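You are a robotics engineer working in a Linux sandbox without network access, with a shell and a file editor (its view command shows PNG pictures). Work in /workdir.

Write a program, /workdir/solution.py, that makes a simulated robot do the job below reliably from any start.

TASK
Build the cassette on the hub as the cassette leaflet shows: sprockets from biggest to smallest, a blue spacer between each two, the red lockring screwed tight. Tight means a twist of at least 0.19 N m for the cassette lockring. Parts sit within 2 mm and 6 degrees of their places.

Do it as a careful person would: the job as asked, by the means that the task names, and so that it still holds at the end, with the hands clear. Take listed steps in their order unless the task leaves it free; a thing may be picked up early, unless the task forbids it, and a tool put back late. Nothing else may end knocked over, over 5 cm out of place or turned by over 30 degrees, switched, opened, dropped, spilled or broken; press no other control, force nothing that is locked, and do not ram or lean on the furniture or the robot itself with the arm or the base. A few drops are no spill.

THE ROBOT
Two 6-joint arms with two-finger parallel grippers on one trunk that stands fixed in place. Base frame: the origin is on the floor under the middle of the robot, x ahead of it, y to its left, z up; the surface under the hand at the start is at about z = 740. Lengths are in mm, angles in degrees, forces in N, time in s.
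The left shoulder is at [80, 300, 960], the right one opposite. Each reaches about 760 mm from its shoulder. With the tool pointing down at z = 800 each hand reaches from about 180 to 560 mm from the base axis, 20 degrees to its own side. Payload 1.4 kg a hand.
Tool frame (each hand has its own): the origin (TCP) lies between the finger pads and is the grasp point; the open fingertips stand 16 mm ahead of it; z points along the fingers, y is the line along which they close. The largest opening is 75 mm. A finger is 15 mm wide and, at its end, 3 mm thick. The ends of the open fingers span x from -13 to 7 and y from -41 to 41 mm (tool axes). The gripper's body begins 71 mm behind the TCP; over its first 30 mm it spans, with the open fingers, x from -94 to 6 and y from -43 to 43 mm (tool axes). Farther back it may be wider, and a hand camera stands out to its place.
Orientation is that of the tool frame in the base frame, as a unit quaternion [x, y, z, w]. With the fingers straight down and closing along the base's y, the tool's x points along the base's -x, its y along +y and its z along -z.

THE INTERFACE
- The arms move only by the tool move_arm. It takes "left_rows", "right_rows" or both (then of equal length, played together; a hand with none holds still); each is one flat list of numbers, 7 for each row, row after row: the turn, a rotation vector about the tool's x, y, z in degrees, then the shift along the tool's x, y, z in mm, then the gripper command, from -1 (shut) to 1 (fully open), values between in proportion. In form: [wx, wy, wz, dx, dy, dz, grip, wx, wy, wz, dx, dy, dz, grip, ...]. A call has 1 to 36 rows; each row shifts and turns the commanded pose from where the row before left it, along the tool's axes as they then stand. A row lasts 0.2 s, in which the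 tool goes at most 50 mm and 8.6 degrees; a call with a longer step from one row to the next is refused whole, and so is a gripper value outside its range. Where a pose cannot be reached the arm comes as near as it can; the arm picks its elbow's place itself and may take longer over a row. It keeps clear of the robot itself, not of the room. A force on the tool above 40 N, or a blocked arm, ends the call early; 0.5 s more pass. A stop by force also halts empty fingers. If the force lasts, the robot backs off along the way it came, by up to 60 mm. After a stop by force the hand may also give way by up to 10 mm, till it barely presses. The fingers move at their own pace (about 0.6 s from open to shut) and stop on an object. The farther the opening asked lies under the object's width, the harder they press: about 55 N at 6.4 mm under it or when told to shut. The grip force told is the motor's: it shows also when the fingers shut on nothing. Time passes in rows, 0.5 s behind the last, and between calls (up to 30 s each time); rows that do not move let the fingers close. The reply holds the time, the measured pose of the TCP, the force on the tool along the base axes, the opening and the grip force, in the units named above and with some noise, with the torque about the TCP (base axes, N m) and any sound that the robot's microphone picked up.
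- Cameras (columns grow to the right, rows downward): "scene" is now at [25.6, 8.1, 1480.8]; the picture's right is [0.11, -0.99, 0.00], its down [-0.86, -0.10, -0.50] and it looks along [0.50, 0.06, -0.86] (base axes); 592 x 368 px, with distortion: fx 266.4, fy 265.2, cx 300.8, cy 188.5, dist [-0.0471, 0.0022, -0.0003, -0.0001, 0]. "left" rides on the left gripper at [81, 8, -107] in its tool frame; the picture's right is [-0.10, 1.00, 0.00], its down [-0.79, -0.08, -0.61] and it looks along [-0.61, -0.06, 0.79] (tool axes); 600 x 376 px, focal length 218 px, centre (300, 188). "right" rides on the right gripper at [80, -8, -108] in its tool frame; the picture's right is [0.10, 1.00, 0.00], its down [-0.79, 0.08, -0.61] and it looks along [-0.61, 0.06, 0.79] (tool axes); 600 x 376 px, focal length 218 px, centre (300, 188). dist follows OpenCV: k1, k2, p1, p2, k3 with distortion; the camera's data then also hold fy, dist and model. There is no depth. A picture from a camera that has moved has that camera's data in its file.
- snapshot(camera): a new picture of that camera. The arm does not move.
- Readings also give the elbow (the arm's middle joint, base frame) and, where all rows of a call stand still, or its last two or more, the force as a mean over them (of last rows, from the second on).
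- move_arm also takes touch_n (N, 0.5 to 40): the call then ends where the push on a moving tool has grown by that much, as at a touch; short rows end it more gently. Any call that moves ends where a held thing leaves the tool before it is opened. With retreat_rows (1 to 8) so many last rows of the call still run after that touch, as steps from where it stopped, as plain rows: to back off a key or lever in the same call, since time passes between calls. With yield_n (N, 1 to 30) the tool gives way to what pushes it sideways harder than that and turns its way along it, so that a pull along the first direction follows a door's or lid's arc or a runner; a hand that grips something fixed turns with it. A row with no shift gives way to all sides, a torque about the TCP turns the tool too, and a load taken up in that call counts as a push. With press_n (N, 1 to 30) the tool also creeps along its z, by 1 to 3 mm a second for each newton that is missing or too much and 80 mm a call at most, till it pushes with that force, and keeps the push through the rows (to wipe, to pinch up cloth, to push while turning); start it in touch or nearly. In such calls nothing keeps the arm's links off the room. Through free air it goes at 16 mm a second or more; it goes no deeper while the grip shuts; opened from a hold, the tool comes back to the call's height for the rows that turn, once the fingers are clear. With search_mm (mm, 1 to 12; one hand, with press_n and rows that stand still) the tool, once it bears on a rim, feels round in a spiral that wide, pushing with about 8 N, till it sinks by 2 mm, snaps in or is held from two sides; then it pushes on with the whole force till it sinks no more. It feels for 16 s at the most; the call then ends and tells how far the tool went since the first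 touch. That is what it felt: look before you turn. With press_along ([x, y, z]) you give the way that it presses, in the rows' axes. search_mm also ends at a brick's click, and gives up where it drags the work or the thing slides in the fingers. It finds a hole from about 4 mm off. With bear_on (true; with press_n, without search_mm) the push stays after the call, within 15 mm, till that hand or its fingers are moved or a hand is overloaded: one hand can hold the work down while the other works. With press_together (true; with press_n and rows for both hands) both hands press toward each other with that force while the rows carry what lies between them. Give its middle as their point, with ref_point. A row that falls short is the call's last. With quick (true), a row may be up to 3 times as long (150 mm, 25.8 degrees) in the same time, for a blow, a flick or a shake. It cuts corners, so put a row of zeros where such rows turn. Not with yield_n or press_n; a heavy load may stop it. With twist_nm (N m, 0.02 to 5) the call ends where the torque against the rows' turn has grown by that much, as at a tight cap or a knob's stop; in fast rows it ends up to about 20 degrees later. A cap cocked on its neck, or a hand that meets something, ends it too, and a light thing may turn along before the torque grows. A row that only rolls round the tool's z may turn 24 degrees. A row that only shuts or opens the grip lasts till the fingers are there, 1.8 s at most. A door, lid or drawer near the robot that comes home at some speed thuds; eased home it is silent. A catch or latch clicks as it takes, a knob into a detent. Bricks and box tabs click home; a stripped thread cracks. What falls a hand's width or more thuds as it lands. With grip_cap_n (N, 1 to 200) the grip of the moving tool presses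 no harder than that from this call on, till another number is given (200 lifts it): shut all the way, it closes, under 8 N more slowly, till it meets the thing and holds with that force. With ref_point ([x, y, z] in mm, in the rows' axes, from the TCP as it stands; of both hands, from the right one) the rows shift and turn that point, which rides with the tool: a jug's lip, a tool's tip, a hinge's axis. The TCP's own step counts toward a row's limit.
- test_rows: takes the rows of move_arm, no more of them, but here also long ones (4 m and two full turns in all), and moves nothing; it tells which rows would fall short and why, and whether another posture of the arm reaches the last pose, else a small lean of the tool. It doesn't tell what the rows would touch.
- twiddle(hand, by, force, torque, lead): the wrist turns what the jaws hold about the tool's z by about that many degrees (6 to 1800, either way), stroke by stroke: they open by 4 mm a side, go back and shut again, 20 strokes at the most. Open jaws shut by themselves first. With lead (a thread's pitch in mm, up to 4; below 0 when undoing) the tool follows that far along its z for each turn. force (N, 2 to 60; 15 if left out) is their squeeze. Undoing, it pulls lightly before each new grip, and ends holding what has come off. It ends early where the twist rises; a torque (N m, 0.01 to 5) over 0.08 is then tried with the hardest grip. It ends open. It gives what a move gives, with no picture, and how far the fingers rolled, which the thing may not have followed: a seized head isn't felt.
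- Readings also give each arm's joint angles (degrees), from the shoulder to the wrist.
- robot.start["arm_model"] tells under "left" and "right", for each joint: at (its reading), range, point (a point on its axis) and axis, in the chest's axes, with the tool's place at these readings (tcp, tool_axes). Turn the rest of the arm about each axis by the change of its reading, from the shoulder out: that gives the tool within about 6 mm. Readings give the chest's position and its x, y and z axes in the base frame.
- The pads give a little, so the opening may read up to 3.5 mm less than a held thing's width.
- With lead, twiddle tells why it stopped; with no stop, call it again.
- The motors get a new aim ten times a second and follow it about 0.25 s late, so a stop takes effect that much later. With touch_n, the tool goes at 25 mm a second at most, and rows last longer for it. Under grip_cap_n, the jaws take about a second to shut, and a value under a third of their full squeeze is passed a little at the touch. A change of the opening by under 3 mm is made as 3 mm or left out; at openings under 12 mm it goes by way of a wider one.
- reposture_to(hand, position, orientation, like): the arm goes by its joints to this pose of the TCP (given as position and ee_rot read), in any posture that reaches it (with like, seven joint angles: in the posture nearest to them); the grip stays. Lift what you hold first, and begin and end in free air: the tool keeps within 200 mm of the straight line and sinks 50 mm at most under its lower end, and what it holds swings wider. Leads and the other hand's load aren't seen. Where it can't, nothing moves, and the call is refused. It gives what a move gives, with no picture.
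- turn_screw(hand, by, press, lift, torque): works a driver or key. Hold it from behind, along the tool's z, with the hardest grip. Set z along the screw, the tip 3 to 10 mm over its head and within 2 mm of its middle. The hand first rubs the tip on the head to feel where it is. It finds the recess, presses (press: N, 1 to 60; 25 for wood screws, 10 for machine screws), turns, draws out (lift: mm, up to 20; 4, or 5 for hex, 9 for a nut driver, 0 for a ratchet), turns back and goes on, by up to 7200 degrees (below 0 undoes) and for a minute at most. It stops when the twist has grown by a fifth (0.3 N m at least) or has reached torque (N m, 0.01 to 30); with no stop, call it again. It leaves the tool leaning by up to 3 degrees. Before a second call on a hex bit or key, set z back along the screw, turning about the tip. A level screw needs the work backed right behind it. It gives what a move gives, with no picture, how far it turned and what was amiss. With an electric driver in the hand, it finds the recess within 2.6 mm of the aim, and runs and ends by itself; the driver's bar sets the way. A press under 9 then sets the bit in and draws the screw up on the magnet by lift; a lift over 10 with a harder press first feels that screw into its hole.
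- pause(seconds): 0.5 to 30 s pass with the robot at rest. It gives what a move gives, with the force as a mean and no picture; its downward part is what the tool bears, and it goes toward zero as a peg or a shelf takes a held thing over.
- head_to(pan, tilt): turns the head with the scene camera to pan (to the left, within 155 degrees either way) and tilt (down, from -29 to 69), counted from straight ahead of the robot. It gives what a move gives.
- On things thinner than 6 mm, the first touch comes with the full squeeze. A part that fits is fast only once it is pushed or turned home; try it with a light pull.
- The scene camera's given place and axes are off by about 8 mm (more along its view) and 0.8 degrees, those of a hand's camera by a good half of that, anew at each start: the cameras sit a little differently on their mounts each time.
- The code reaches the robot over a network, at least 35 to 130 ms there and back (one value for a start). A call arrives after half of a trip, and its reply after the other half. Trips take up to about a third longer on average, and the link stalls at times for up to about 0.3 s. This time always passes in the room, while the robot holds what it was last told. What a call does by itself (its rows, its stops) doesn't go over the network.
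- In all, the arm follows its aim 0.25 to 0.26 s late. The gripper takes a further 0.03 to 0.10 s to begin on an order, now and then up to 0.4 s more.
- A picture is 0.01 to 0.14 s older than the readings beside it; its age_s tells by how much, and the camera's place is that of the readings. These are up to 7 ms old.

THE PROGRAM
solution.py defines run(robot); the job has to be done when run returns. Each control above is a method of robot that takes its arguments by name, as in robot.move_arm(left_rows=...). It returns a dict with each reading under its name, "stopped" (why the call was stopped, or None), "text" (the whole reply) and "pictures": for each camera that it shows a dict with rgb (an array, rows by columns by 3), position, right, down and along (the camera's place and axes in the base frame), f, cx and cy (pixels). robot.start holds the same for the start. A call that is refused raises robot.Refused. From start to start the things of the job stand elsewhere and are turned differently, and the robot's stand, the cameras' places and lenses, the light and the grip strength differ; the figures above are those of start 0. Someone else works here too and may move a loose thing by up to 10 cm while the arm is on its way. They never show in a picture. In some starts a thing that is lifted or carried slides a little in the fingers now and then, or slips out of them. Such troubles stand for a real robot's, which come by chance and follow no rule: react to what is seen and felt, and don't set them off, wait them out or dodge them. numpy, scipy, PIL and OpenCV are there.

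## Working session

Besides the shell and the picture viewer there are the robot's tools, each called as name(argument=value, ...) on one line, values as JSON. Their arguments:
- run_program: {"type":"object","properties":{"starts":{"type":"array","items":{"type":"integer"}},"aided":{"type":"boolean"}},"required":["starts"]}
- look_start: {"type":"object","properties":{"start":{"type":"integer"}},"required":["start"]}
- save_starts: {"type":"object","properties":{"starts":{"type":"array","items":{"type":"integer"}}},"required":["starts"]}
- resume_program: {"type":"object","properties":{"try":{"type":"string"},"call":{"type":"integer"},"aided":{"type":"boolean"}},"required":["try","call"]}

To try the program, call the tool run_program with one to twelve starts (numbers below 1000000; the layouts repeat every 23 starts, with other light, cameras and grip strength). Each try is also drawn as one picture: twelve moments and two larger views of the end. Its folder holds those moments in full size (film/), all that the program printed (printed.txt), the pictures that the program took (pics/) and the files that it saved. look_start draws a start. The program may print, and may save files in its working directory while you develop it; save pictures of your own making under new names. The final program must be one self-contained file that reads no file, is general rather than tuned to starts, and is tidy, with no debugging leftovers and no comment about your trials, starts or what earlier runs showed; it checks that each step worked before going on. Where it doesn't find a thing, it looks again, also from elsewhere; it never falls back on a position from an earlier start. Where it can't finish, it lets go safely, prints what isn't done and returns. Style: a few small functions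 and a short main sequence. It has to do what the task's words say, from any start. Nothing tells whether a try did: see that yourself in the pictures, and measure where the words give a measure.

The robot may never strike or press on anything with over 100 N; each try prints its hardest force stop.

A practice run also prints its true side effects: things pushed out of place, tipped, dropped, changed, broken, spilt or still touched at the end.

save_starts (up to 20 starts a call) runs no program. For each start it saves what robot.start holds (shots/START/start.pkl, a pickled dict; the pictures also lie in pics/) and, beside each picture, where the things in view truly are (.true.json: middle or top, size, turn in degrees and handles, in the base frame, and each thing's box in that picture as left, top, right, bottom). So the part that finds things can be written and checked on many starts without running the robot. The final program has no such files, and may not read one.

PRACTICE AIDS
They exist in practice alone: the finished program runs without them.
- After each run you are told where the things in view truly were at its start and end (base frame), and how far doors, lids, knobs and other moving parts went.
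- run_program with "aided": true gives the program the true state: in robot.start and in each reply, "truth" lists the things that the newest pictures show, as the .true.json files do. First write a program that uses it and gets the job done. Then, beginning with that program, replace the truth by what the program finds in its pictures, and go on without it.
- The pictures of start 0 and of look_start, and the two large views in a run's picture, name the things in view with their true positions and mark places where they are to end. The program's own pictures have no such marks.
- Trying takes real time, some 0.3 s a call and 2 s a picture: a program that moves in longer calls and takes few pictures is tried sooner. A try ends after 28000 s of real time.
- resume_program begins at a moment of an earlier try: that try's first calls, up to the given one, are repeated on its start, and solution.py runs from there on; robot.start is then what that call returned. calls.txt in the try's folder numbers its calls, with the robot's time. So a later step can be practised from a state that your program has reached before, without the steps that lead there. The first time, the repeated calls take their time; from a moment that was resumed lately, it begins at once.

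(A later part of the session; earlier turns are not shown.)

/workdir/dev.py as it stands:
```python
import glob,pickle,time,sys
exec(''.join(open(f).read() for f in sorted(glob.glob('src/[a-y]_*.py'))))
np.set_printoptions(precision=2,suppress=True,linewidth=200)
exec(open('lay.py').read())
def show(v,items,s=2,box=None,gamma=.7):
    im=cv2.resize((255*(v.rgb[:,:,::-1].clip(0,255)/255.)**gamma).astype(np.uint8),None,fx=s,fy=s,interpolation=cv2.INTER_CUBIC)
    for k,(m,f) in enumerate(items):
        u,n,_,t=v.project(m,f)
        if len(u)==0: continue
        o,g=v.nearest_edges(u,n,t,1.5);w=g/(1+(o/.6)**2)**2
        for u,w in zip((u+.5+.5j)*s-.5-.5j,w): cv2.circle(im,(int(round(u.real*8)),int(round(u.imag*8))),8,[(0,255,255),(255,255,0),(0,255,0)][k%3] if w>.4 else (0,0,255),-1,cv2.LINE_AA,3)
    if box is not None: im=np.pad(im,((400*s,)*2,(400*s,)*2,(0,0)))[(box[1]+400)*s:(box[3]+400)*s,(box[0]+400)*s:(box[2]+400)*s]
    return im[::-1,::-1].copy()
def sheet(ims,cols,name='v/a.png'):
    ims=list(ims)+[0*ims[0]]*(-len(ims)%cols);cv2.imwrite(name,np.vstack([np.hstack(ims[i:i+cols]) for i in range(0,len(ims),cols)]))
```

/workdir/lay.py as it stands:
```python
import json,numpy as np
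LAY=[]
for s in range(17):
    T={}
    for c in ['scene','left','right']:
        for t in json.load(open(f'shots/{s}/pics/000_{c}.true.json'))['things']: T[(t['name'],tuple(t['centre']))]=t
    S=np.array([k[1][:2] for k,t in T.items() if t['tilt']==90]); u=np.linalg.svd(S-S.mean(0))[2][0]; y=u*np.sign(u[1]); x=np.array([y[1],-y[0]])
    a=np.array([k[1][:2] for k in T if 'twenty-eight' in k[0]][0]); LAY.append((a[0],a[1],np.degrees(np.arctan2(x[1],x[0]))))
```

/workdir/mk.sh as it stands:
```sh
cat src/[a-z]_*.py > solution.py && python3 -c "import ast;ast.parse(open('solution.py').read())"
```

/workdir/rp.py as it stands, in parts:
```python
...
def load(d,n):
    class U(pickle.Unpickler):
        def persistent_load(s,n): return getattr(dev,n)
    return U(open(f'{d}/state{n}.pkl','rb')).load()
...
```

```bash
cd /workdir && sed -n 291,545p src/g_task.py; cat src/z_dev.py src/z_modes.py
```

```text
    rest, seat = bench.rest(), bench.stack_top() + part.half
    if thread_on(bench, watcher, rest, min(3, .3 + .22 * (rest - seat))) and part is not bench.waiting[-1]:
        slide_down(arm, (arm.tool()[2, 3] if part.wide else on_hub(bench)[1]) - seat - (5.5 if bench.stack else 3))
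    bench.expect(part, bench.hub(max(seat, rest - 4) if part is bench.waiting[-1] else seat) @ turn(Z * heading_of((inv(bench.hub()) @ bench.pose())[:, 0])), [3, 3, 3, 1, 1, 2])
    arm.let_go(4 if part.wide else 12)
    if part.wide:
        arm.glide(arm.tool() @ shift(0, 0, -42), 5, free=False)
    arm.lift(20 if part.wide else 930 - arm.tool()[2, 3])
    see_part(bench, watcher)
    if not threaded(bench):
        raise Trouble("it has not gone onto the hub")


def threaded(bench):
    offset, z = on_hub(bench)
    return not bench.holder and offset < 2 and bench.stack_top() - 1 < z < bench.rest() - 1 and slant(bench) < 12


def slant(bench):
    return np.degrees(np.arccos(bench.pose()[2, 2].clip(-1, 1)))


def press_home(bench):
    """See that the part lies on the stack; push it down with both fingertips while it doesn't."""
    part = bench.part
    seat = bench.stack_top() + part.half
    for push in 0, 4, 8:
        if push:
            normal, span = bench.pose()[:3, 2], min(62, 2 * part.radius - 10) if part.teeth else 39
            tools = [(arm, bench.hub(seat) @ straddle(angle, tilt, -part.half, (6, 0, 16)))
                     for arm, angle, tilt in product(bench.arms.values(), range(0, 360, 10), range(10, 41, 10))]
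            arm, tool = best((strain(arm, shift(0, 0, ABOVE_HUB - seat) @ tool, tool) - 200 * abs(normal @ tool[:3, 1]), (arm, tool)) for arm, tool in tools)
            bench.park(arm.other)
            arm.asked = span
            bench.travel(arm, shift(0, 0, ABOVE_HUB - seat) @ tool)
            for z in THREAD_TOP, on_hub(bench)[1] + 6:
                bench.look(arm)
                arm.settle(shift(0, 0, z - seat) @ tool)
            arm.follow([arm.solve(frame) for frame in between(arm.tool(), tool, 8)] + [arm.bearing(tool, -push)], free=False)
            arm.lift(930 - arm.tool()[2, 3])
            bench.expect(part, bench.hub(seat) @ turn(Z * heading_of((inv(bench.hub()) @ bench.pose())[:, 0])), [3, 3, 3, 1, 1, 2])
            see_part(bench, arm)
        if abs(on_hub(bench)[1] - seat) < 1.3 and slant(bench) < 4:
            log('   SEATED %.2f' % (on_hub(bench)[1] - seat))
            return
    raise Trouble("it doesn't slide down to its place")


def screw_tight(bench):
    """Turn the lockring, stroke by stroke, till the twist stands well above what the free turning showed."""
    part, z, twists = bench.part, on_hub(bench)[1], [.14] * 5
    ahead = lambda arm: heading_of(bench.hub()[:3, 3] - arm.shoulder[:3, 3])
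    at = lambda arm, angle, lift=0: shift(*bench.hub()[:2, 3], z + lift) @ straddle(ahead(arm) + angle, 22, min(5, z - SPLINE_TOP - .8))
    sweep = lambda arm: [angle for angle in range(80, -81, -8) if arm.slack(at(arm, angle, 3)) > 2]
    arm = best((norm(difference(arm.tool(), at(arm, 0))) / 50 - len(sweep(arm)), arm) for arm in bench.arms.values() if sweep(arm))
    bench.park(arm.other)
    arm.asked, angle = 54, 0
    bench.travel(arm, at(arm, angle, 20))
    for _ in range(14):
        angles = sweep(arm)
        arm.follow([arm.solve(at(arm, a, 3)) for a in np.linspace(angle, angles[0], len(angles))])
        bench.see(arm)
        z, angle = on_hub(bench)[1], angles[0]
        arm.settle(at(arm, angle))
        arm.grip(0, 40)
        if abs(arm.opening - part.width) > 5:
            raise Trouble("the fingers missed it")
        tight = lambda: min(twists[-2:]) > np.median(twists) + .32
        while angle > angles[-1] and not tight():
            start, angle = angle, max(angles[-1], angle - (4 if max(twists[-2:]) > np.median(twists) + .1 else 24))
            arm.follow([arm.bearing(at(arm, a), -.5) for a in np.arange(angle, start, 6)[::-1]], free=False)
            twists.append(arm.reply[arm.hand + "_ft_torque"][2])
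            log('   turn', angle, (arm.tool() - at(arm, angle))[:3, 3], arm.reply[arm.hand + '_ft_torque'], arm.reply[arm.hand + '_contact_force'], arm.opening)
        arm.let_go(13)
        if tight():
            arm.lift(35)
            see_part(bench, arm)
            if on_hub(bench)[1] > bench.stack_top() + part.half + 3.2:
                raise Trouble("it is tight before it is down")
            return
    raise Trouble("it doesn't get tight")


# ---------------------------------------------------------------- finding a lost part

def lying_places(bench, arm, picture):
    """Frames at which something round and of the part's size seems to lie."""
    part = bench.part
    view = View(dict(picture, rgb=cv2.GaussianBlur(picture["rgb"], (0, 0), 2 if part.teeth else .5)))
    outline = (ring_model(part.radius - 5, 16.8, 0, ANY) if part.teeth else part.model[part.model[:, 7] != ANY])[::2]
    grid = np.array(list(product(range(-400, 110, 4), range(-700, 470, 4), (745, 765))), float)
    sight = arm.camera()[:3, 3] - grid
    grid = grid[view.inside[view.index(view.pixel(place(inv(arm.camera()), grid)))] & (sight[:, 2] > .45 * norm(sight, axis=1))]
    pixels, ahead = (view.pixel(place(inv(arm.camera()), grid[:, None] + outline[:, :3] + step * outline[:, 3:6])) for step in (0, .1))
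    scores = view.agreement(pixels, -1j * np.exp(1j * np.angle(ahead - pixels)), int(outline[0, 7]), 1.5)
    scores = (np.tanh(8 * scores) * view.inside[view.index(pixels)]).mean(1)
    for other in bench.waiting[1:]:
        scores[norm(grid - other.frame[:3, 3], axis=1) < 30] = -1
    for _ in range(10 * bool(len(grid))):
        spot = grid[scores.argmax()]
        scores[norm(grid - spot, axis=1) < 35] = -1
        yield shift(*spot)


def possible(bench, arm, frame):
    """Whether a sighting can be true: not seen edge on, not one of the other parts, and not inside the hub."""
    eye, points = (inv(frame) @ arm.camera())[:3, 3], place(frame, bench.part.model[:, :3])
    others = [(inv(frame) @ other.frame)[:3, 3] for other in bench.waiting[1:]]
    mistaken = any(norm(other) < 60 and norm(np.cross(other, eye)) < 18 * norm(eye) for other in others)
    return eye[2] > .33 * norm(eye) and not mistaken and bench.solid(points[points[:, 2] > 775], -2, ()).sum() < 9


def best_sighting(bench, arm, frames, view):
    """The share of the part's edges that the best fit near any of these frames finds, and its frame."""
    part, fits = bench.part, [(0, frames[0])]
    for frame, angle in product(frames, range(0, 360 if part.teeth else 1, 40)):
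        frame = frame @ turn(Z * angle)
        fit = view.fit(bench.visible(arm, part.model, frame), inv(arm.camera()) @ frame, np.diag([8, 8, 10, 4, 4, 6]) ** 2)
        if possible(bench, arm, frame @ nudge(fit.nudge)):
            fits.append((fit.share, frame @ nudge(fit.nudge)))
    return max(fits, key=itemgetter(0))


def look_at(bench, frame):
    """Take a picture of the face of a part at this frame."""
    arm = bench.arms["left" if frame[1, 3] > MAT[1] else "right"]
    bench.park(arm.other)
    bench.watch(arm, place(frame, 60 * Z) - 60 * Z)
    return arm, arm.snapshot()


def sightings(bench, last):
    """Look at one spot after the other, and at what seems to be the part again from near."""
    hub = bench.hub(SPLINE_TOP)
    frames = [last, bench.part.home] + [bench.hub(z) @ turn(Z * 30) for z in np.linspace(bench.stack_top(), bench.rest() + 2, 4)]
    spots = [last if stands(last) else shift(*last[:2, 3], 830)] * int(norm((last - hub)[:2, 3]) > 90)
    spots += [shift(0, y, 0) @ hub for y in (20, -20)] + [shift(x, MAT[1] + y, 850) for x in (-60, -260) for y in (120, -120, 350, -350)]
    for spot in spots:
        arm, picture = look_at(bench, spot)
        view = bench.look(arm, picture)
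        share, frame = best_sighting(bench, arm, frames + list(lying_places(bench, arm, picture)), view)
        log('  sighting %.2f' % share, frame[:3, 3], np.degrees(frame[:2, 2]))
        if share > .35:
            arm, picture = look_at(bench, frame)
            yield best_sighting(bench, arm, [frame], bench.look(arm, picture))


def locate(bench):
    """Search for the part on the hub, in its place on the board, and wherever it may have fallen."""
    last, found = bench.pose(), []
    bench.expect(bench.part, np.eye(4), NUDGED)
    for share, frame in sightings(bench, last):
        log('  FOUND %.2f' % share, frame[:3, 3], np.degrees(frame[:2, 2]))
        if share > .4:
            found.append((-share, frame))
        if share > .5:
            break
    bench.expect(bench.part, best(found) if found else last, NUDGED)
    if not found:
        raise Trouble("it is nowhere to be seen")


def withdraw(bench, arm):
    """Open a hand that is near things, and draw it back along its fingers."""
    if arm.asked == 0:
        arm.let_go(14)
    if not bench.clear(arm, arm.tool(), 30):
        arm.glide(arm.tool() @ shift(0, 0, -40), free=False)
        arm.lift(15)


def set_down(bench):
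    """Lower the held part onto what is under it, and let it go."""
    arm = bench.holder
    if not arm:
        return
    drop = next(drop for drop in range(0, 1000, 2) if not bench.clear(arm, shift(0, 0, -drop - 2) @ arm.tool(), 1))
    arm.lift(-drop)
    bench.expect(bench.part, bench.pose(), NUDGED)
    withdraw(bench, arm)


def free_hands(bench):
    """Draw back each hand that doesn't hold the part any more."""
    if bench.holder and (bench.holder.asked or bench.holder.opening < .5):
        bench.expect(bench.part, bench.pose(), NUDGED)
    for arm in bench.arms.values():
        if arm is not bench.holder:
            withdraw(bench, arm)


# ---------------------------------------------------------------- the job

def fit_part(bench):
    """Bring the part in work from wherever it is to its place."""
    part = bench.part
    if not threaded(bench):
        if not bench.holder and not (part.wide and on_hub(bench)[0] < 15):
            take(bench)
        if bench.holder and not pinched(inv(part.frame)):
            carry(bench)
        if part.wide and not (bench.holder and pinched(inv(part.frame))):
            pinch(bench)
        put_on(bench)
    (screw_tight if part is bench.waiting[-1] else press_home)(bench)


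def regroup(bench, retry):
    """Get ready for another try; every second time the part is taken afresh."""
    free_hands(bench)
    if retry % 2 == 0:
        set_down(bench)
    if not bench.holder:
        park_both(bench)
        survey(bench, False)
        locate(bench)


def works(step, bench, *arguments):
    """Tell whether a step works, and print why if it doesn't."""
    try:
        step(bench, *arguments)
        return True
    except (Trouble, bench.robot.Refused) as trouble:
        print(f"{bench.part.name}: {trouble}" if bench.part else trouble)
        report(bench, trouble)
        return False


def add_part(bench, part):
    bench.expect(part, part.home, [2, 2, 4, .5, 2, 1] if part.wide else [.5, .5, 3, 2, 2, .3])
    for retry in range(7):
        if (retry == 0 or works(regroup, bench, retry)) and works(fit_part, bench):
            return bench.stack_up()
    raise Trouble("it could not be fitted")


def build(bench):
    for part in list(bench.waiting):
        add_part(bench, part)


def run(robot):
    bench = Bench(robot)
    if works(survey, bench, True) and works(build, bench):
        print("The cassette is built and its lockring is tight.")
        log('DONE')
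    else:
        print("Not done:", ", ".join(part.name for part in bench.waiting))
        works(free_hands, bench)
        works(set_down, bench)
    works(park_both, bench)


_STATE=None
import pickle,time as _time,traceback
np.set_printoptions(precision=1,suppress=True,linewidth=200)
_L=open('log.txt','w');_S=dict(n=0,t=0,calls=0,items=[],t0=_time.time())
def log(*a): print(f"[{_S['calls']}|{_S['t']:.0f}]",*[' '.join(str(x).split()) for x in a],file=_L,flush=True)
def _wrap(obj,name,fn):
    old=obj[name] if isinstance(obj,dict) else getattr(obj,name);new=lambda *a,**k:fn(old,*a,**k)
    obj.__setitem__(name,new) if isinstance(obj,dict) else setattr(obj,name,new)
def _bm(old,self,view,model,frame_of,enough):
    f0=frame_of();fit=old(self,view,model,frame_of,enough);_S['fit']=fit;_S['items'].append((view.n,np.float32(model),f0,f0@nudge(fit.nudge),fit.share,fit.share>=enough));return fit
_wrap(Belief,'match',_bm)
def _vi(old,self,p): old(self,p);self.n=p.get('n',-1)
_wrap(View,'__init__',_vi)
def _m(old,self,arm,view,model,frame_of,enough):
    t0=arm.tool();ok=old(self,arm,view,model,frame_of,enough);f=_S['fit'];w='%.2f'%f.share+('' if ok>=enough else ' FAIL')
    if model is BOARD: _S['line']=[f'pic{view.n}',arm.hand[0],'board',w,(arm.tool()-t0)[:3,3]]
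    elif model is self.hub_model: log(*_S['line'],'hub',w,self.belief['hub'])
    else:
        p=inv(self.hub())@self.pose();near=norm(p[:2,3])<30;p=p if near else self.pose()
        log('   part',w,'nudge',f.nudge,'ONHUB' if near else 'at',p[:3,3],'tilt',np.degrees(p[:2,2]),'phase %.1f'%((heading_of(p[:3,0])-10)%40-20),*(['inhand',(inv(self.holder.tool())@self.pose())[:3,3],self.belief['part'][:3]] if self.holder else []))
    return ok
_wrap(Bench,'match',_m)
def _st(old,self,tool,*a,**k):
    c=_S['calls'];r=old(self,tool,*a,**k)
    if _S['calls']>c: log('  settle',self.hand[0],_S['calls']-c,(self.tool()-tool)[:3,3],'lag',self.lag['command'])
    return r
_wrap(Arm,'settle',_st)
def _gr(old,self,*a,**k): r=old(self,*a,**k);log('  grip',a,'->',self.opening,self.reply[self.hand+'_gripper_force'],'q',self.joints.round());return r
_wrap(Arm,'grip',_gr)
_TRACE=[]
def _se(old,self,aims,**k):
    try: return old(self,aims,**k)
    finally:
        r=self.reply;h=self.hand
        _TRACE.append(dict(call=_S['calls'],t=_S['t'],hand=h,cmd=joints_for(h,aims[-1]),q=self.joints.copy(),raw=r[h+'_joint angles'],f=r[h+'_contact_force'],m=r[h+'_ft_torque'],w=r[h+'_gripper_width'],g=r[h+'_gripper_force'],tool=self.tool(),rows=len(aims),opt=k,text=r['text']))
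_wrap(Arm,'send',_se)
class _Robot:
    def __init__(s,r): s.r=r;s.start=r.start;s.Refused=r.Refused
    def __getattr__(s,name):
        def call(**k):
            r=getattr(s.r,name)(**k);_S['calls']+=1;_S['t']=r.get('time',_S['t'])
            if r.get('truth'): _S['truth']=r['truth']
            for p in r.get('pictures',{}).values(): p['n']=_S['calls'];cv2.imwrite(f"p{p['n']:04d}.png",p['rgb'][:,:,::-1])
            odd=[l for l in r['text'].split('\n') if not l.startswith(('time','left_','right_','chest','head pan','left joints allow','right joints allow'))]
            if name!='snapshot' and(odd or r['stopped']): log('  !!',name,odd)
            return r
        return call
def _save(bench):
    rb=[a.robot for a in bench.arms.values()]
    for a in bench.arms.values(): a.robot=None;a.reply=dict(getattr(a,'reply',{}))
    r0=getattr(bench,'robot',None);bench.robot=None
    class P(pickle.Pickler):
        def persistent_id(s,o): return o.__name__ if isinstance(o,type) and globals().get(o.__name__) is o and o.__module__==Bench.__module__ else None
    P(open(f"state{_S['calls']}.pkl",'wb')).dump(bench);bench.robot=r0
    for a,r in zip(bench.arms.values(),rb): a.robot=r
def _load(robot):
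    import base64,io,zlib
    class U(pickle.Unpickler):
        def persistent_load(s,n): return globals()[n]
    b=U(io.BytesIO(zlib.decompress(base64.b64decode(_STATE)))).load();b.robot=robot;_S['calls']=_CALL
    for a in b.arms.values(): a.robot=robot
    for h,(c,q,w) in _SYNC.items(): a=b.arms[h];a.command=chain(h,c)[-1];a.note(chain(h,q)[-1]);a.opening=w
    return b
def _step(name):
    def f(old,bench,*a,**k): log('==',name,bench.waiting[0].name);_save(bench);return old(bench,*a,**k)
    if name in globals(): _wrap(globals(),name,f)
for _n in('add_part','carry','pinch','put_on','screw_tight','regroup'): _step(_n)
_run=run
def _start(robot): return next((s for s,p in _STARTS.items() if norm(np.subtract(p,robot.start['right_position']+robot.start['left_position']))<1),None)
def report(b,e): log('TROUBLE',b.part and b.part.name,[(f.name,f.lineno) for f in traceback.extract_tb(e.__traceback__) if f.name not in('<lambda>','f','_se','_st','_gr')][1:],repr(e))
_build=build
def build(b): _MODES.get(_start(b.robot),_MODES.get('all',_build))(b)
def run(robot):
    try: _run(_Robot(robot)) if not _STATE else _RESUME(_load(_Robot(robot)))
    except Exception as e: log('EXC',[(f.name,f.lineno) for f in traceback.extract_tb(e.__traceback__)[-5:]],repr(e))
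    finally: log('END real',round(_time.time()-_S['t0']),'cpu',round(_time.process_time()));pickle.dump(_S['items'],open('fits.pkl','wb'));pickle.dump(_TRACE,open('trace.pkl','wb'))
_STARTS={0: [295.2, -413.5, 992.7, 338.8, 296.4, 995.5], 1: [289.6, -422.0, 991.5, 272.9, 191.8, 1027.7], 2: [264.5, -458.9, 1023.7, 289.8, 162.3, 995.4], 3: [296.4, -410.5, 992.5, 300.6, 259.0, 1016.5], 4: [282.0, -433.9, 990.9, 274.9, 191.0, 1032.9], 5: [289.7, -424.4, 1018.9, 283.3, 174.3, 994.7], 6: [272.6, -450.0, 992.9, 298.5, 152.2, 994.6], 7: [268.2, -459.9, 993.4, 259.3, 93.3, 1028.6], 8: [293.9, -412.8, 992.9, 320.0, 225.0, 994.3], 9: [296.7, -410.8, 990.9, 281.1, 177.6, 995.2], 10: [282.8, -435.2, 992.1, 289.9, 162.9, 995.1], 11: [298.4, -402.3, 992.4, 328.6, 255.5, 995.8], 12: [289.0, -426.9, 992.6, 289.7, 169.1, 995.4], 13: [304.0, -386.3, 993.0, 309.0, 245.5, 995.3], 14: [288.9, -427.1, 993.0, 291.2, 161.3, 995.1], 15: [297.4, -407.5, 1013.0, 281.6, 177.2, 995.3], 16: [303.2, -391.6, 993.2, 295.9, 260.7, 995.1]}
_MODES={}
_FAULT={}
def _carry(old,b):
    k=next((k for k in _FAULT if b.part.name.startswith(k)),None)
    if k is None: return old(b)
    p=_FAULT.pop(k);a=b.holder;old(b)
    if p[2]>880: a.settle(shift(*(place(b.hub(),np.array(p))-b.pose()[:3,3]))@a.tool())
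    else: b.travel(a,shift(*(p-b.pose()[:3,3]))@a.tool())
    a.grip(75);raise Trouble('injected')
_wrap(globals(),'carry',_carry)
def _faulty(keep,**faults):
    def f(b):
        _FAULT.update({k[1:].replace('_',' '):v for k,v in faults.items()});w=b.waiting
        b.waiting=[w[i] for i in keep]+[p for i,p in enumerate(w) if i not in keep]
        for p in b.waiting[:len(keep)]:
            if not works(add_part,b,p): works(free_hands,b);works(set_down,b);b.waiting.pop(0)
    return f
def _truth(b):
    T=_S.get('truth');T=T['things'] if isinstance(T,dict) else T
    if T and b.part:
        a=b.arms['left'];p=(inv(a.base())@b.pose())[:3,3];T=[t for t in T if ('sprocket' in t['name'] and abs(t['size'][0]-2*b.part.radius)<2.2 if b.part.teeth else b.part.name[:6] in t['name'])]
        T=sorted(T,key=lambda t:-t['centre'][2] if p[2]>830 else norm(t['centre']-p))[:1]
        log('   TRUE',*[(t['centre'],t['yaw'],t['tilt']) for t in T])
_wrap(Bench,'see',lambda old,b,a:(old(b,a),_truth(b))[0])
_MODES={}
```

```bash
cd /workdir && cat pl.sh lg.sh; cat sm.py; python3 sm.py 029 | cut -c1-330; cat res.py
```

```text
# pl.sh RUN START 'part name' [maxlines] : compact log of one part
awk -v p="add_part $3" '/== add_part/{on=index($0,p)>0} on||p=="add_part "' runs/$1_start$2/log.txt | grep -v 'board 0.[0-9][0-9]\|travel\|settle\|sighting\|   turn\|grip (0, 40\|force' | sed 's/nudge \[[^]]*\] //; s/^\[\([0-9]*\)|[0-9]*\]/\1/; s/\[ /[/g; s/ \]/]/g; s/ phase [-0-9.]*//; s/ q \[.*//; s/\.0,/,/g; s/\.0\]/]/g; s/TROUBLE.*Trouble/TROUBLE/; s/\(inhand [^]]*\]\).*/\1/; s/ONHUB //; s/part //; s/inhand /h/; s/tilt //' | awk '/^[0-9]* 0\.[0-9][0-9] /{if($2>=b){p=$0;b=$2};next} /TRUE/{$1="";$2="T";gsub(/[(),]/,"");print p $0;p="";b=0;next}{if(p)print p;p="";b=0;print}' | awk '/== put_on/{on=1}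 on' | cut -c1-150 | head -${4:-60}; echo
# lg.sh RUN START fromcall tocall [all]
awk -F'[][|]' -v a=$3 -v b=$4 '$2>=a&&$2<=b' runs/$1_start$2/log.txt | { [ -n "$5" ] && cat || grep -v 'board 0.[2-9][0-9] \['; } | sed 's/nudge \[[^]]*\] //; s/^\[\([0-9]*\)|[0-9]*\]/\1/; s/np.float64//; s/\[ /[/g; s/ \]/]/g' | cut -c1-160
# sm.py RUN : one line per start
import sys,glob,re
for d in sorted(glob.glob(f'runs/{sys.argv[1]}_start*'),key=lambda d:int(d.split('start')[1])):
    o=[];tr=[]
    for l in open(d+'/log.txt'):
        c=l[1:l.index('|')]
        if '== add_part' in l: n=l.split('add_part ')[1].strip();o.append(n[:2] if 'tooth' in n else n[0]+n[-1])
        elif 'attempts' in l and l.split()[-1]!='1': o[-1]+='x'+l.split()[-1]
        elif 'TROUBLE' in l or 'EXC' in l: o+=o==[] and [''] or [];o[-1]+='!';tr.append('    '+re.sub(r"[(),']|Trouble|-tooth sprocket|TROUBLE ",'',l.strip())[:190])
        elif 'FOUND' in l: tr.append('    '+l.strip()[:150])
        elif 'DONE' in l: o.append('DONE')
        elif 'END' in l: o.append(l.strip())
    print(d.split('start')[1]+':',' '.join(o));[print(t) for t in tr]
23: 28 s1 25 s2 23 s3 21 s4x2 19 s5 17x2 s6x2 15 s7 14 s8!!! 13 lg!!!!!!!! [1123|2073] END real 4613 cpu 338
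    [618|985] spacer 8 [fit_part 1286 press_home 1127] "it doesnt slide down to its place"
    [638|1029] FOUND 0.57 [-127.2 -113.7 883.1] [-5.4 6.2]
    [658|1059] spacer 8 [fit_part 1286 press_home 1127] "it doesnt slide down to its place"
    [678|1102] FOUND 0.56 [-127.2 -113. 883.9] [-5. 5.9]
    [698|1132] spacer 8 [fit_part 1286 press_home 1127] "it doesnt slide down to its place"
    [718|1177] FOUND 0.56 [-127.9 -112.9 884.1] [-6.9 6.5]
    [836|1353] lockring [fit_part 1285 put_on 1092] it has not gone onto the hub
    [857|1406] FOUND 0.65 [-121.2 -116.7 896.9] [ 17.1 -12. ]
    [902|1478] lockring [fit_part 1285 put_on 1092] it has not gone onto the hub
    [923|1529] FOUND 0.65 [-119. -117.4 897.2] [ 16.2 -10.9]
    [934|1550] lockring [fit_part 1280 take 959] the fingers missed it
    [963|1624] FOUND 0.24 [ 128.9 -194.6 754.9] [-44. 10.8]
    [971|1646] FOUND 0.21 [ 126.5 -183.9 758.8] [-20.4 25.1]
    [985|1685] lockring [regroup 1297 locate 1241] it is nowhere to be seen
    [1010|1753] FOUND 0.24 [ 115.5 -188.3 767.6] [-1.7 1. ]
    [1030|1811] lockring [regroup 1297 locate 1241] it is nowhere to be seen
    [1055|1879] FOUND 0.25 [ 113.7 -190.4 766.7] [-10. 4.2]
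    [1063|1902] FOUND 0.20 [ 127.4 -183.1 759.1] [-20.3 26.6]
    [1077|1941] lockring [regroup 1297 locate 1241] it is nowhere to be seen
    [1102|2010] FOUND 0.23 [ 126.6 -196.9 756.7] [-43.9 12.6]
    [1122|2069] lockring [regroup 1297 locate 1241] it is nowhere to be seen
    [1122|2069] lockring [build 1407 build 1321 add_part 1316] it could not be fitted
24: 28x2 s1 25 s2 23 s3 21 s4x3 19 s5x3 17 s6 15 s7 14 s8 13 lgx4!!!!!!!! [1061|1715] END real 5269 cpu 262
    [837|1258] lockring [fit_part 1286 screw_tight 1160] it is tight before it is down
    [857|1300] FOUND 0.52 [-124. -117.1 887. ] [ 1. -0.2]
    [875|1329] lockring [fit_part 1280 take 963 lift_out 975] it is stuck
    [896|1379] FOUND 0.57 [-125.1 -113.3 890.3] [ 1.9 -0.5]
    [908|1397] lockring [fit_part 1286 screw_tight 1152 follow 533 send 521] "the right arms move ended early stopped in row 4 right hand: the held thing left the tool; the commanded pose is now
    [931|1450] FOUND 0.51 [-123.6 -110.7 886.5] [ 0.3 -0.9]
    [950|1474] lockring [fit_part 1280 take 963 lift_out 975] it is stuck
    [971|1523] FOUND 0.60 [-125.4 -112.9 889.7] [ 2.1 -1.4]
    [984|1548] lockring [fit_part 1280 take 963 lift_out 975] it is stuck
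    [1005|1598] FOUND 0.56 [-131.8 -116.8 889.4] [ 1.4 -2.2]
    [1022|1628] lockring [fit_part 1280 take 963 lift_out 975] it is stuck
    [1043|1678] FOUND 0.58 [-131.8 -116.5 888.7] [ 1.7 -2. ]
    [1058|1707] lockring [fit_part 1280 take 963 lift_out 975] it is stuck
    [1058|1707] lockring [build 1407 build 1321 add_part 1316] it could not be fitted
25: 28 s1 25 s2x2 23 s3 21 s4 19 s5 17 s6x2 15 s7 14 s8!! 13x3 lg! DONE [958|1445] END real 4607 cpu 243
    [609|921] spacer 8 [fit_part 1285 put_on 1092] it has not gone onto the hub
    [629|960] FOUND 0.59 [-127.5 -113.6 884.6] [-7. 2.8]
    [651|990] spacer 8 [fit_part 1286 press_home 1127] "it doesnt slide down to its place"
    [671|1029] FOUND 0.57 [-128.3 -113. 884.3] [-6.1 5.4]
    [798|1212] lockring [fit_part 1285 put_on 1092] it has not gone onto the hub
    [818|1251] FOUND 0.61 [-124.3 -110.6 900.6] [11.1 4.1]
26: 28 s1 25 s2 23 s3 21 s4 19 s5 17 s6x2 15 s7 14 s8!x4! 13 lg DONE [943|1428] END real 5047 cpu 257
    [613|945] spacer 8 [fit_part 1286 press_home 1127] "it doesnt slide down to its place"
    [634|994] FOUND 0.49 [-128.7 -114.2 884.5] [-6.6 -1.3]
    [638|998] FOUND 0.51 [-128.5 -113.9 883.5] [-7.7 -3.6]
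    [725|1106] spacer 8 [fit_part 1286 press_home 1127] "it doesnt slide down to its place"
    [746|1156] FOUND 0.53 [-128.7 -114.1 883.6] [-7.2 -2.6]
27: 28 s1x2 25 s2 23 s3 21 s4 19 s5 17 s6x2 15 s7 14 s8 13 lgx2 DONE [830|1265] END real 5001 cpu 204
28: 28x2 s1 25 s2 23 s3 21 s4 19 s5x2 17 s6x2 15 s7 14 s8 13 lgx2 DONE [774|1234] END real 4092 cpu 206
29: 28 s1 25 s2 23 s3 21 s4 19 s5 17 s6 15 s7 14 s8 13 lg! DONE [822|1291] END real 4721 cpu 215
    [663|1045] lockring [fit_part 1285 put_on 1092] it has not gone onto the hub
    [683|1089] FOUND 0.73 [-120.6 -113.7 898.7] [18.5 -3.5]
30: 28x2 s1 25 s2 23 s3 21 s4 19 s5 17 s6 15 s7 14 s8x3 13 lg DONE [788|1183] END real 3542 cpu 200
31: 28 s1x2 25 s2x4 23 s3 21 s4 19 s5 17 s6 15 s7 14 s8 13 lgx3 DONE [787|1165] END real 3637 cpu 208
32: 28 s1 25 s2 23 s3 21 s4 19 s5x2 17 s6x3 15 s7 14 s8 13 lg!!!!x4!!!! [1140|1885] END real 5857 cpu 295
    [709|1120] lockring [fit_part 1285 put_on 1092] it has not gone onto the hub
    [730|1171] FOUND 0.59 [-119.8 -115.4 895.9] [17.8 -8.8]
    [783|1249] lockring [fit_part 1285 put_on 1092] it has not gone onto the hub
    [804|1301] FOUND 0.59 [-118.1 -118. 895.9] [ 15.5 -13. ]
    [856|1379] lockring [fit_part 1285 put_on 1092] it has not gone onto the hub
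    [877|1430] FOUND 0.58 [-118.3 -119.9 896.4] [ 13.6 -14.3]
    [886|1450] lockring [fit_part 1280 take 959] the fingers missed it
    [908|1494] FOUND 0.73 [-117.9 -111. 899.4] [18.7 2.1]
    [1072|1723] lockring [fit_part 1286 screw_tight 1160] it is tight before it is down
    [1093|1775] FOUND 0.55 [-125.9 -115.2 892.8] [1.2 0.2]
    [1101|1798] lockring [fit_part 1286 screw_tight 1152 follow 533 send 521] "the left arms move ended early stopped in row 3 left hand: the held thing left the tool; the commanded pose is now 
    [1124|1851] FOUND 0.51 [-125. -113.2 890.7] [ 0.7 -0.5]
    [1135|1876] lockring [fit_part 1286 screw_tight 1152 follow 533 send 521] "the left arms move ended early stopped in row 4 left hand: the held thing left the tool; the commanded pose is now 
    [1135|1876] lockring [build 1407 build 1321 add_part 1316] it could not be fitted
33: 28 s1 25 s2 23 s3x3 21 s4 19 s5x2 17 s6 15 s7x2 14 s8!! 13 lg DONE [930|1440] END real 4262 cpu 240
    [624|928] spacer 8 [fit_part 1286 press_home 1127] "it doesnt slide down to its place"
    [645|978] FOUND 0.00 [-129.9 -116.1 885.5] [-5.9 -8.4]
    [649|982] FOUND 0.00 [-129. -115. 883.] [-7.5 -7.1]
    [655|1002] FOUND 0.00 [-130.4 -114.4 887. ] [-8. -5.2]
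    [660|1016] FOUND 0.49 [-129.2 -117.8 884.2] [-7.6 -7.7]
    [680|1072] FOUND 0.46 [-129.6 -117. 884.9] [-8. -7.7]
    [692|1096] spacer 8 [fit_part 1280 take 959] the fingers missed it
    [715|1147] FOUND 0.55 [-125.1 -113.3 880.5] [0.5 0.2]
36: 28 s1 25!x2 s2 23 s3x2 21 s4 19 s5x4 17 s6x4 15 s7x3 14 s8! 13 lg!x4 DONE [1021|1488] END real 5245 cpu 245
    [103|165] 25 [fit_part 1280 take 964 see_part 936] it is not where it should be
    [706|1029] spacer 8 [fit_part 1286 press_home 1127] "it doesnt slide down to its place"
    [727|1081] FOUND 0.59 [-125.8 -113.1 885.5] [-5.3 6.2]
    [844|1237] lockring [fit_part 1285 put_on 1092] it has not gone onto the hub
    [864|1280] FOUND 0.65 [-125.1 -113.6 901.3] [ 7.8 -8. ]
# res.py RUNDIR CALL 'expr using b' [extra.py] : build solution.py for resume_program
import sys,zlib,base64,os,glob,pickle,re
d,c=sys.argv[1],int(sys.argv[2]);n=max(k for k in(int(re.findall(r'state(\d+)',f)[0]) for f in glob.glob(d+'/state*.pkl')) if k<=c)
T={e['hand']:(e['cmd'].tolist(),e['q'].tolist(),e['w']) for e in pickle.load(open(d+'/trace.pkl','rb')) if n<e['call']<=c}
os.system('sh mk.sh');s=base64.b64encode(zlib.compress(open(f'{d}/state{n}.pkl','rb').read()))
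open('solution.py','a').write(f'\n_STATE={s!r}\n_CALL={c}\n_SYNC={T}\n_RESUME=lambda b:{sys.argv[3]}\n'+''.join(open(f).read() for f in sys.argv[4:]))
```

```bash
cd /workdir && sh pl.sh 029 25 lockring 60 | cut -c1-200
```

```text
762 == put_on lockring
764 0.46 [1.2 4. 920.7] [0.3 -0.1] h[3.7 0.2 9.8] T
767 0.46 [-0.7 1.2 905.] [0.1 -0.4] h[3.7 0.2 9.8] T
772 0.46 [0. -0.6 903.6] [-0.3 -0.1] h[3.9 0.1 9.6] T
773 spiral
774 0.45 [0.5 -0.5 901.6] [-0.3 0.2] h[3.6 0.2 10.] T
777 0.47 [-0.9 0.6 903.] [0.1 -0.3] h[3.6 0.2 10.] T
778 spiral
779 0.44 [0.5 -0.8 902.] [-0.6 0.1] h[4. 0.2 9.4] T
781 0.49 [-0.8 -0.7 901.7] [0.5 -0.3] h[3.5 0.2 10.1] T
784 spiral
785 0.50 [-1.1 1. 896.1] [-0.1 0.3] h[2.9 0.1 11.1] T
790 0.46 [-0.6 0.5 903.8] [-0.3 0.1] h[3.3 0.1 10.4] T
793 spiral
794 0.45 [0.9 1.4 901.5] [-0.4 -0.4] h[3.3 0.1 10.5] T
796 grip (53.3,) -> 53.4 0.0
798 0.54 [1.7 1.8 899.4] [10.7 3.7] T
798 TROUBLE('it has not gone onto the hub')
798 == regroup lockring
818 FOUND 0.61 [-124.3 -110.6 900.6] [11.1 4.1]
819 plan right [-30. 0.] depth 5.5 [30.4 40.8 50.7 75.6 -4.4 16.9] cost -9
821 0.48 [3.7 1.1 897.1] [9.7 2.4] T
823 0.58 [3.4 1.2 897.9] [9.9 2.9] T
825 0.55 [3.7 1.1 897.6] [10. 2.9] T
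826 grip (0, 100) -> 41.5 57.9
827 lifted [0.3 -0.7 28.8] 41.5
828 0.60 [3.3 1. 926.1] [10. 3.2] h[0.6 -0.1 11.8] T
828 == carry lockring
830 0.61 [-1.1 -1.1 919.5] [-0. 0.] h[1.2 -0.3 10.7] T
830 == put_on lockring
832 0.65 [-1.5 -1.5 919.8] [0.2 0.2] h[1.6 -0.3 10.1] T
834 0.61 [-0.9 -1.1 906.] [0.2 0.2] h[1.9 -0.3 9.8] T
839 0.61 [0.2 -0.6 903.5] [0.1 0.1] h[1.9 -0.3 9.6] T
840 spiral
841 0.57 [-0.2 -0.4 895.7] [-0.2 -0.4] h[1.8 -0.3 9.7] T
843 grip (53.5,) -> 53.6 0.0
845 0.55 [-0.2 -0.4 895.6] [0.6 -1.9] T
845 == screw_tight lockring
848 0.55 [0.1 -0.2 895.2] [0.3 -1.3] T
854 turn 56 [-0.5 -0.8 1.4] [0.11, -0.29, 0.15] [6.4, 2.6, 1.6] 41.9
855 turn 32 [-0.5 -1. 1.4] [-0.05, -0.15, 0.12] [6, 2.1, 2.4] 41.9
856 turn 8 [-0.9 -0.5 1.3] [0.04, 0.18, 0.12] [1.7, -1.5, 0.9] 41.9
857 turn -16 [-0.8 -0.1 1.1] [0.21, -0.09, 0.13] [-6.7, -5.7, -1.2] 41.9
858 turn -40 [-0.9 0.2 1.2] [0.15, -0.07, 0.12] [-4.6, -3.9, -0.3] 41.9
859 turn -64 [-0.9 0.3 0.9] [0.15, 0.14, 0.13] [-2.6, -3.3, 0.6] 41.9
860 turn -80 [-0.6 0.7 0.9] [0.07, 0.19, 0.08] [-6.9, -5.9, 0] 41.9
862 grip (54.9,) -> 54.9 0.0
864 0.53 [0.1 -0.3 894.9] [0.2 -0.8] T
868 turn 56 [-0.1 -0.7 0.1] [-0.16, 0.32, 0.15] [13.3, 5.8, 3] 40.3
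869 turn 32 [-0.2 -0.6 -0.1] [-0.04, -0.02, 0.1] [7.2, 2.4, 2] 40.3
870 turn 8 [-0.3 -0.7 -0.] [-0.1, 0.1, 0.15] [4.8, 1.8, 2.1] 40.3
871 turn -16 [-0.2 -0.6 -0.2] [-0.14, 0.1, 0.17] [-1.5, -2.8, 0.8] 40.3
872 turn -40 [-0.3 -0.1 -0.3] [0.14, -0.12, 0.14] [-0.2, -2.2, 1] 40.3
873 turn -64 [-0.5 0.5 -0.4] [0.39, 0.09, 0.12] [-9.9, -9.1, -0.6] 40.3
874 turn -80 [0.1 0.6 -0.3] [0.22, -0.16, 0.06] [-8.9, -6.4, 0.1] 40.3
876 grip (53.3,) -> 53.3 0.1
878 0.55 [-0.1 0.3 893.8] [0.3 -1.] T
881 turn 56 [-0.1 -0.9 -0.9] [0.01, -0.28, 0.18] [8.7, 3.5, 2.6] 41.9
882 turn 32 [-0.5 -1.3 -0.5] [-0.04, 0.08, 0.13] [7.1, 3.3, 0.9] 41.9
883 turn 8 [-0.5 -0.9 -0.4] [0.09, 0.34, 0.11] [9.3, 4.5, 1.7] 41.9
```

```bash
cd /workdir && python3 - <<'E'
import json,glob
f=sorted(glob.glob('shots/0/pics/*.true.json'));print(f)
d=json.load(open(f[-1]))
T=d['things'] if isinstance(d,dict) else d
for t in T: print({k:v for k,v in t.items() if k!='box'})
E
cat t12.py; cat ov.py; ls runs/029_start25 | head -20; du -sh runs; df -h . | tail -1
```

```text
['shots/0/pics/000_left.true.json', 'shots/0/pics/000_right.true.json', 'shots/0/pics/000_scene.true.json']
{'name': 'twenty-eight tooth sprocket', 'centre': [548.0, 152.0, 811.0], 'size': [119.0, 119.0, 2.0], 'yaw': -85.0, 'tilt': 90, 'foot_top_z': [745.0, 877.0]}
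{'name': 'cassette spacer', 'centre': [494.0, -98.0, 763.0], 'size': [43.0, 43.0, 3.0], 'yaw': -85.0, 'tilt': 0, 'foot_top_z': [762.0, 765.0]}
{'name': 'twenty-five tooth sprocket', 'centre': [527.0, 400.0, 805.0], 'size': [107.0, 107.0, 2.0], 'yaw': -85.0, 'tilt': 90, 'foot_top_z': [746.0, 864.0]}
{'name': 'cassette spacer', 'centre': [500.0, -173.0, 763.0], 'size': [43.0, 43.0, 3.0], 'yaw': -85.0, 'tilt': 0, 'foot_top_z': [762.0, 765.0]}
{'name': 'twenty-three tooth sprocket', 'centre': [588.0, -305.0, 801.0], 'size': [99.0, 99.0, 2.0], 'yaw': -85.0, 'tilt': 90, 'foot_top_z': [746.0, 856.0]}
{'name': 'cassette spacer', 'centre': [506.0, -247.0, 763.0], 'size': [43.0, 43.0, 3.0], 'yaw': -85.0, 'tilt': 0, 'foot_top_z': [762.0, 765.0]}
{'name': 'twenty-one tooth sprocket', 'centre': [567.0, -65.0, 797.0], 'size': [91.0, 91.0, 2.0], 'yaw': -85.0, 'tilt': 90, 'foot_top_z': [747.0, 847.0]}
{'name': 'cassette spacer', 'centre': [513.0, -322.0, 763.0], 'size': [43.0, 43.0, 3.0], 'yaw': -85.0, 'tilt': 0, 'foot_top_z': [762.0, 765.0]}
{'name': 'nineteen tooth sprocket', 'centre': [537.0, 278.0, 793.0], 'size': [82.0, 83.0, 2.0], 'yaw': -85.0, 'tilt': 90, 'foot_top_z': [747.0, 839.0]}
{'name': 'cassette spacer', 'centre': [419.0, -104.0, 763.0], 'size': [43.0, 43.0, 3.0], 'yaw': -85.0, 'tilt': 0, 'foot_top_z': [762.0, 765.0]}
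{'name': 'seventeen tooth sprocket', 'centre': [577.0, -182.0, 789.0], 'size': [74.0, 75.0, 2.0], 'yaw': -85.0, 'tilt': 90, 'foot_top_z': [748.0, 830.0]}
{'name': 'cassette spacer', 'centre': [425.0, -179.0, 763.0], 'size': [43.0, 43.0, 3.0], 'yaw': -85.0, 'tilt': 0, 'foot_top_z': [762.0, 765.0]}
{'name': 'fifteen tooth sprocket', 'centre': [420.0, 316.0, 763.0], 'size': [66.0, 67.0, 2.0], 'yaw': 20.0, 'tilt': 0, 'foot_top_z': [762.0, 764.0]}
{'name': 'cassette spacer', 'centre': [432.0, -254.0, 763.0], 'size': [43.0, 43.0, 3.0], 'yaw': -85.0, 'tilt': 0, 'foot_top_z': [762.0, 765.0]}
{'name': 'fourteen tooth sprocket', 'centre': [412.0, 408.0, 763.0], 'size': [62.0, 63.0, 2.0], 'yaw': 13.0, 'tilt': 0, 'foot_top_z': [762.0, 764.0]}
{'name': 'cassette spacer', 'centre': [438.0, -328.0, 763.0], 'size': [43.0, 43.0, 3.0], 'yaw': -85.0, 'tilt': 0, 'foot_top_z': [762.0, 765.0]}
from rp import *
np.set_printoptions(precision=1)
vec=lambda s:np.array(s.split(),float)
name=sys.argv[1]
for d in sorted(glob.glob('runs/029_start*')):
    T=pickle.load(open(d+'/trace.pkl','rb'));TC={e['call']:e for e in T};on=0;o=[];held=None;sp=0;dl=0
    for l in open(d+'/log.txt'):
        c=int(l[1:l.index('|')])
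        if '== add_part' in l: on=name in l
        if 'TROUBLE' in l or 'screw_tight' in l: on=0
        if not on: continue
        if ' pic' in l and 'board' in l: dl=vec(re.search(r'board [^[]*\[([^]]*)',l)[1])
        m=re.search(r' at \[([^]]*)',l)
        if m and held is None: p=vec(m[1])
        if 'grip (0' in l: held=place(inv(TC[c]['tool']),p);held[1]=0;o.append(str(held[::2]))
        if 'inhand' in l and sp!=-1 and len(o)==1: o.append('1st'+str(vec(re.search(r'inhand \[([^]]*)',l)[1])[::2]))
        if 'spiral' in l: sp=c
        if 'inhand' in l and sp:
            h=vec(re.search(r'inhand \[([^]]*)',l)[1]);q=vec(re.search(r'ONHUB \[([^]]*)',l)[1])
            if len(o)==2: o.append('hub'+str(h[::2])+' |')
            b=load(d,max(n for n in (int(re.findall(r'state(\d+)',f)[0]) for f in glob.glob(d+'/state*')) if n<c));ray=h-b.holder.mount[:3,3];ray/=norm(ray)
            o.append(str(q+TC[sp]['tool'][:3,:3]@(ray*((held-h)@ray))));sp=0
    print(d[-2:],' '.join(' '.join(o).split()).replace('[ ','['))
# ov.py RUNDIR SCALE HALF n n n ... : overlays; HALF=0 whole picture, else crop round the last fitted thing
from dev import *
d=sys.argv[1];s=int(sys.argv[2]);half=int(sys.argv[3]);I=pickle.load(open(d+'/fits.pkl','rb'));ims=[]
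for a in sys.argv[4:]:
    n=int(a.rstrip('r'));v=View(dict(rgb=cv2.imread(f'{d}/p{n:04d}.png')[:,:,::-1],f=217.6,cx=300,cy=188));it=[(np.float64(i[1]),i[3]) for i in I if i[0]==n and len(i[1])];box=None
    if half: c=v.pixel(place(it[-1][1],it[-1][0][:,:3].mean(0)));x,y=int(np.clip(c.real,0,600)),int(np.clip(c.imag,0,376));box=(x-half,y-half*3//4,x+half,y+half*3//4)
    im=show(v,[] if a[-1]=='r' else it,s,box);cv2.putText(im,a,(4,16),0,.6,(255,255,255),2);ims.append(im)
sheet(ims,max(1,min(len(ims),1400//ims[0].shape[1])))
calls.txt
film
film.png
fits.pkl
log.txt
p0001.png
p0003.png
p0005.png
p0007.png
p0009.png
p0011.png
p0013.png
p0016.png
p0019.png
p0023.png
p0026.png
p0028.png
p0030.png
p0032.png
p0034.png
8.1G	runs
/dev/vda        252G  9.7G   72G  12% /
```

```bash
cd /workdir && python3 - <<'E'
import json,glob
seen=set()
for f in sorted(glob.glob('shots/*/pics/*.true.json')):
    d=json.load(open(f));T=d['things'] if isinstance(d,dict) else d
    for t in T:
        if t['name'] not in seen and 'sprocket' not in t['name']: seen.add(t['name']);print(f,len(T),t)
E
python3 ov.py runs/029_start25 5 70 764r 764 772r 772 839r 839; cat dev.py rp.py
```

```text
shots/0/pics/000_left.true.json 16 {'name': 'cassette spacer', 'centre': [494.0, -98.0, 763.0], 'size': [43.0, 43.0, 3.0], 'yaw': -85.0, 'tilt': 0, 'foot_top_z': [762.0, 765.0], 'box': [93, 187, 106, 198]}
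import glob,pickle,time,sys
exec(''.join(open(f).read() for f in sorted(glob.glob('src/[a-y]_*.py'))))
np.set_printoptions(precision=2,suppress=True,linewidth=200)
exec(open('lay.py').read())
def show(v,items,s=2,box=None,gamma=.7):
    im=cv2.resize((255*(v.rgb[:,:,::-1].clip(0,255)/255.)**gamma).astype(np.uint8),None,fx=s,fy=s,interpolation=cv2.INTER_CUBIC)
    for k,(m,f) in enumerate(items):
        u,n,_,t=v.project(m,f)
        if len(u)==0: continue
        o,g=v.nearest_edges(u,n,t,1.5);w=g/(1+(o/.6)**2)**2
        for u,w in zip((u+.5+.5j)*s-.5-.5j,w): cv2.circle(im,(int(round(u.real*8)),int(round(u.imag*8))),8,[(0,255,255),(255,255,0),(0,255,0)][k%3] if w>.4 else (0,0,255),-1,cv2.LINE_AA,3)
    if box is not None: im=np.pad(im,((400*s,)*2,(400*s,)*2,(0,0)))[(box[1]+400)*s:(box[3]+400)*s,(box[0]+400)*s:(box[2]+400)*s]
    return im[::-1,::-1].copy()
def sheet(ims,cols,name='v/a.png'):
    ims=list(ims)+[0*ims[0]]*(-len(ims)%cols);cv2.imwrite(name,np.vstack([np.hstack(ims[i:i+cols]) for i in range(0,len(ims),cols)]))
# rp.py TAG RUN starts.. : replay perception on a recorded run
from dev import *
import dev,re,os
dev.log=lambda *a:None
cv2.setNumThreads(1)
def load(d,n):
    class U(pickle.Unpickler):
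        def persistent_load(s,n): return getattr(dev,n)
    return U(open(f'{d}/state{n}.pkl','rb')).load()
def pic(d,n): return dict(rgb=cv2.imread(f'{d}/p{n:04d}.png')[:,:,::-1],f=F,cx=300,cy=188)
F=pickle.load(open('shots/0/start.pkl','rb'))['pictures']['left']['f']
def replay(d,out):
    L=open(d+'/log.txt').read().split('\n');T=pickle.load(open(d+'/trace.pkl','rb'));TC={e['call']:e for e in T}
    i0=next(i for i,l in enumerate(L) if '== step' in l);c0=int(L[i0][1:L[i0].index('|')]);b=load(d,c0);b.waiting=cassette();done=c0;lastpic=0
    if hasattr(b,'stack_up'): b.hub_model=HUB
    for i,l in enumerate(L[i0:-1],i0):
        c=int(l[1:l.index('|')]);w=l.split('] ',1)[1]
        for k in range(done+1,c+1):
            if k in TC: e=TC[k];a=b.arms[e['hand']];a.note(chain(a.hand,e['q'])[-1]);a.opening=e['w'];mover=a
        done=c
        if w.startswith('== step'):
            p=b.waiting[0];b.expect(p,p.frame,[2,2,4,.5,2,1] if p.wide else [.5,.5,3,2,2,.3]);st='take';first=1
        elif w.startswith('== '): st=w.split()[1]
        elif w.startswith('pic'):
            arm=b.arms['left' if w.split()[1]=='l' else 'right'];view=b.look(arm,pic(d,c))
        elif w.startswith('part') and c!=lastpic:
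            lastpic=c;sp=c-1 in TC and TC[c-1]['rows'] in(19,27) and st=='put_on' and '==' not in L[i-2]
            if sp: b.belief.loosen('part',SLIP/3)
            if st=='take' and not p.holder and not first: b.belief.loosen('part',[.7,.7,.7,.5,.5,.5] if p.wide else [.2,.2,.7,.5,.5,.1])
            first=0
            for k in range(3):
                ok=b.match(arm,view,p.model,b.pose,.3)
                if ok or not p.holder: break
                b.belief.loosen('part',1.5*SLIP)
            if sp or st=='seated': out.append(dict(d=d,c=c,name=p.name,st=st,ok=ok,pose=inv(b.hub())@b.pose(),cam=(inv(b.hub())@arm.camera())[:3,3],seat=SEAT+sum(1.8 if q.teeth else 2.65 for q in b.stack)+(.9 if p.teeth else 1.325),hub=b.belief['hub']))
        elif w.startswith('grip (0,)') and st=='take':
            held=inv(mover.tool())@b.pose();held[1,3]=float(re.search(r'inhand \[ ?\S+ (\S+)',' '.join(L[i:i+5]))[1]) if p.wide else 0
            b.expect(p,mover.tool()@held,SLIP+(0,0,4*p.wide,0,0,0),mover)
        elif w.startswith('grip (0,)'): pass
        elif w.startswith('grip') and st=='hand_over': b.expect(p,b.pose(),[3,3,3,2,2,2],b.other(mover))
        elif w.startswith('grip') and st=='put_on':
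            b.expect(p,b.hub(b.stack_top()+p.half)@turn(Z*heading_of((inv(b.hub())@b.pose())[:3,0])),[3,3,3,.5,.5,4]);st='seated'
        elif w.startswith(('SEATED','TROUBLE')):
            if st=='put_on' and w[0]=='T': b.expect(p,b.hub(b.stack_top()+p.half)@turn(Z*heading_of((inv(b.hub())@b.pose())[:3,0])),np.ones(6))
            if st in('put_on','seated'):
                if hasattr(b,'stack_up'): b.stack_up()
                else: b.stack.append(b.waiting.pop(0))
            else: b.waiting.pop(0);b.expect(p,shift(0,0,0),np.ones(6))
            st=''
            if len(b.waiting)==1: break
    return b
if __name__=='__main__':
    exec(os.environ.get('X',''),vars(dev))
    for s in sys.argv[3:]:
        out=[];replay(f'runs/{sys.argv[2]}_start{s}',out);pickle.dump(out,open(f'v/rp_{sys.argv[1]}_{s}.pkl','wb'))
```

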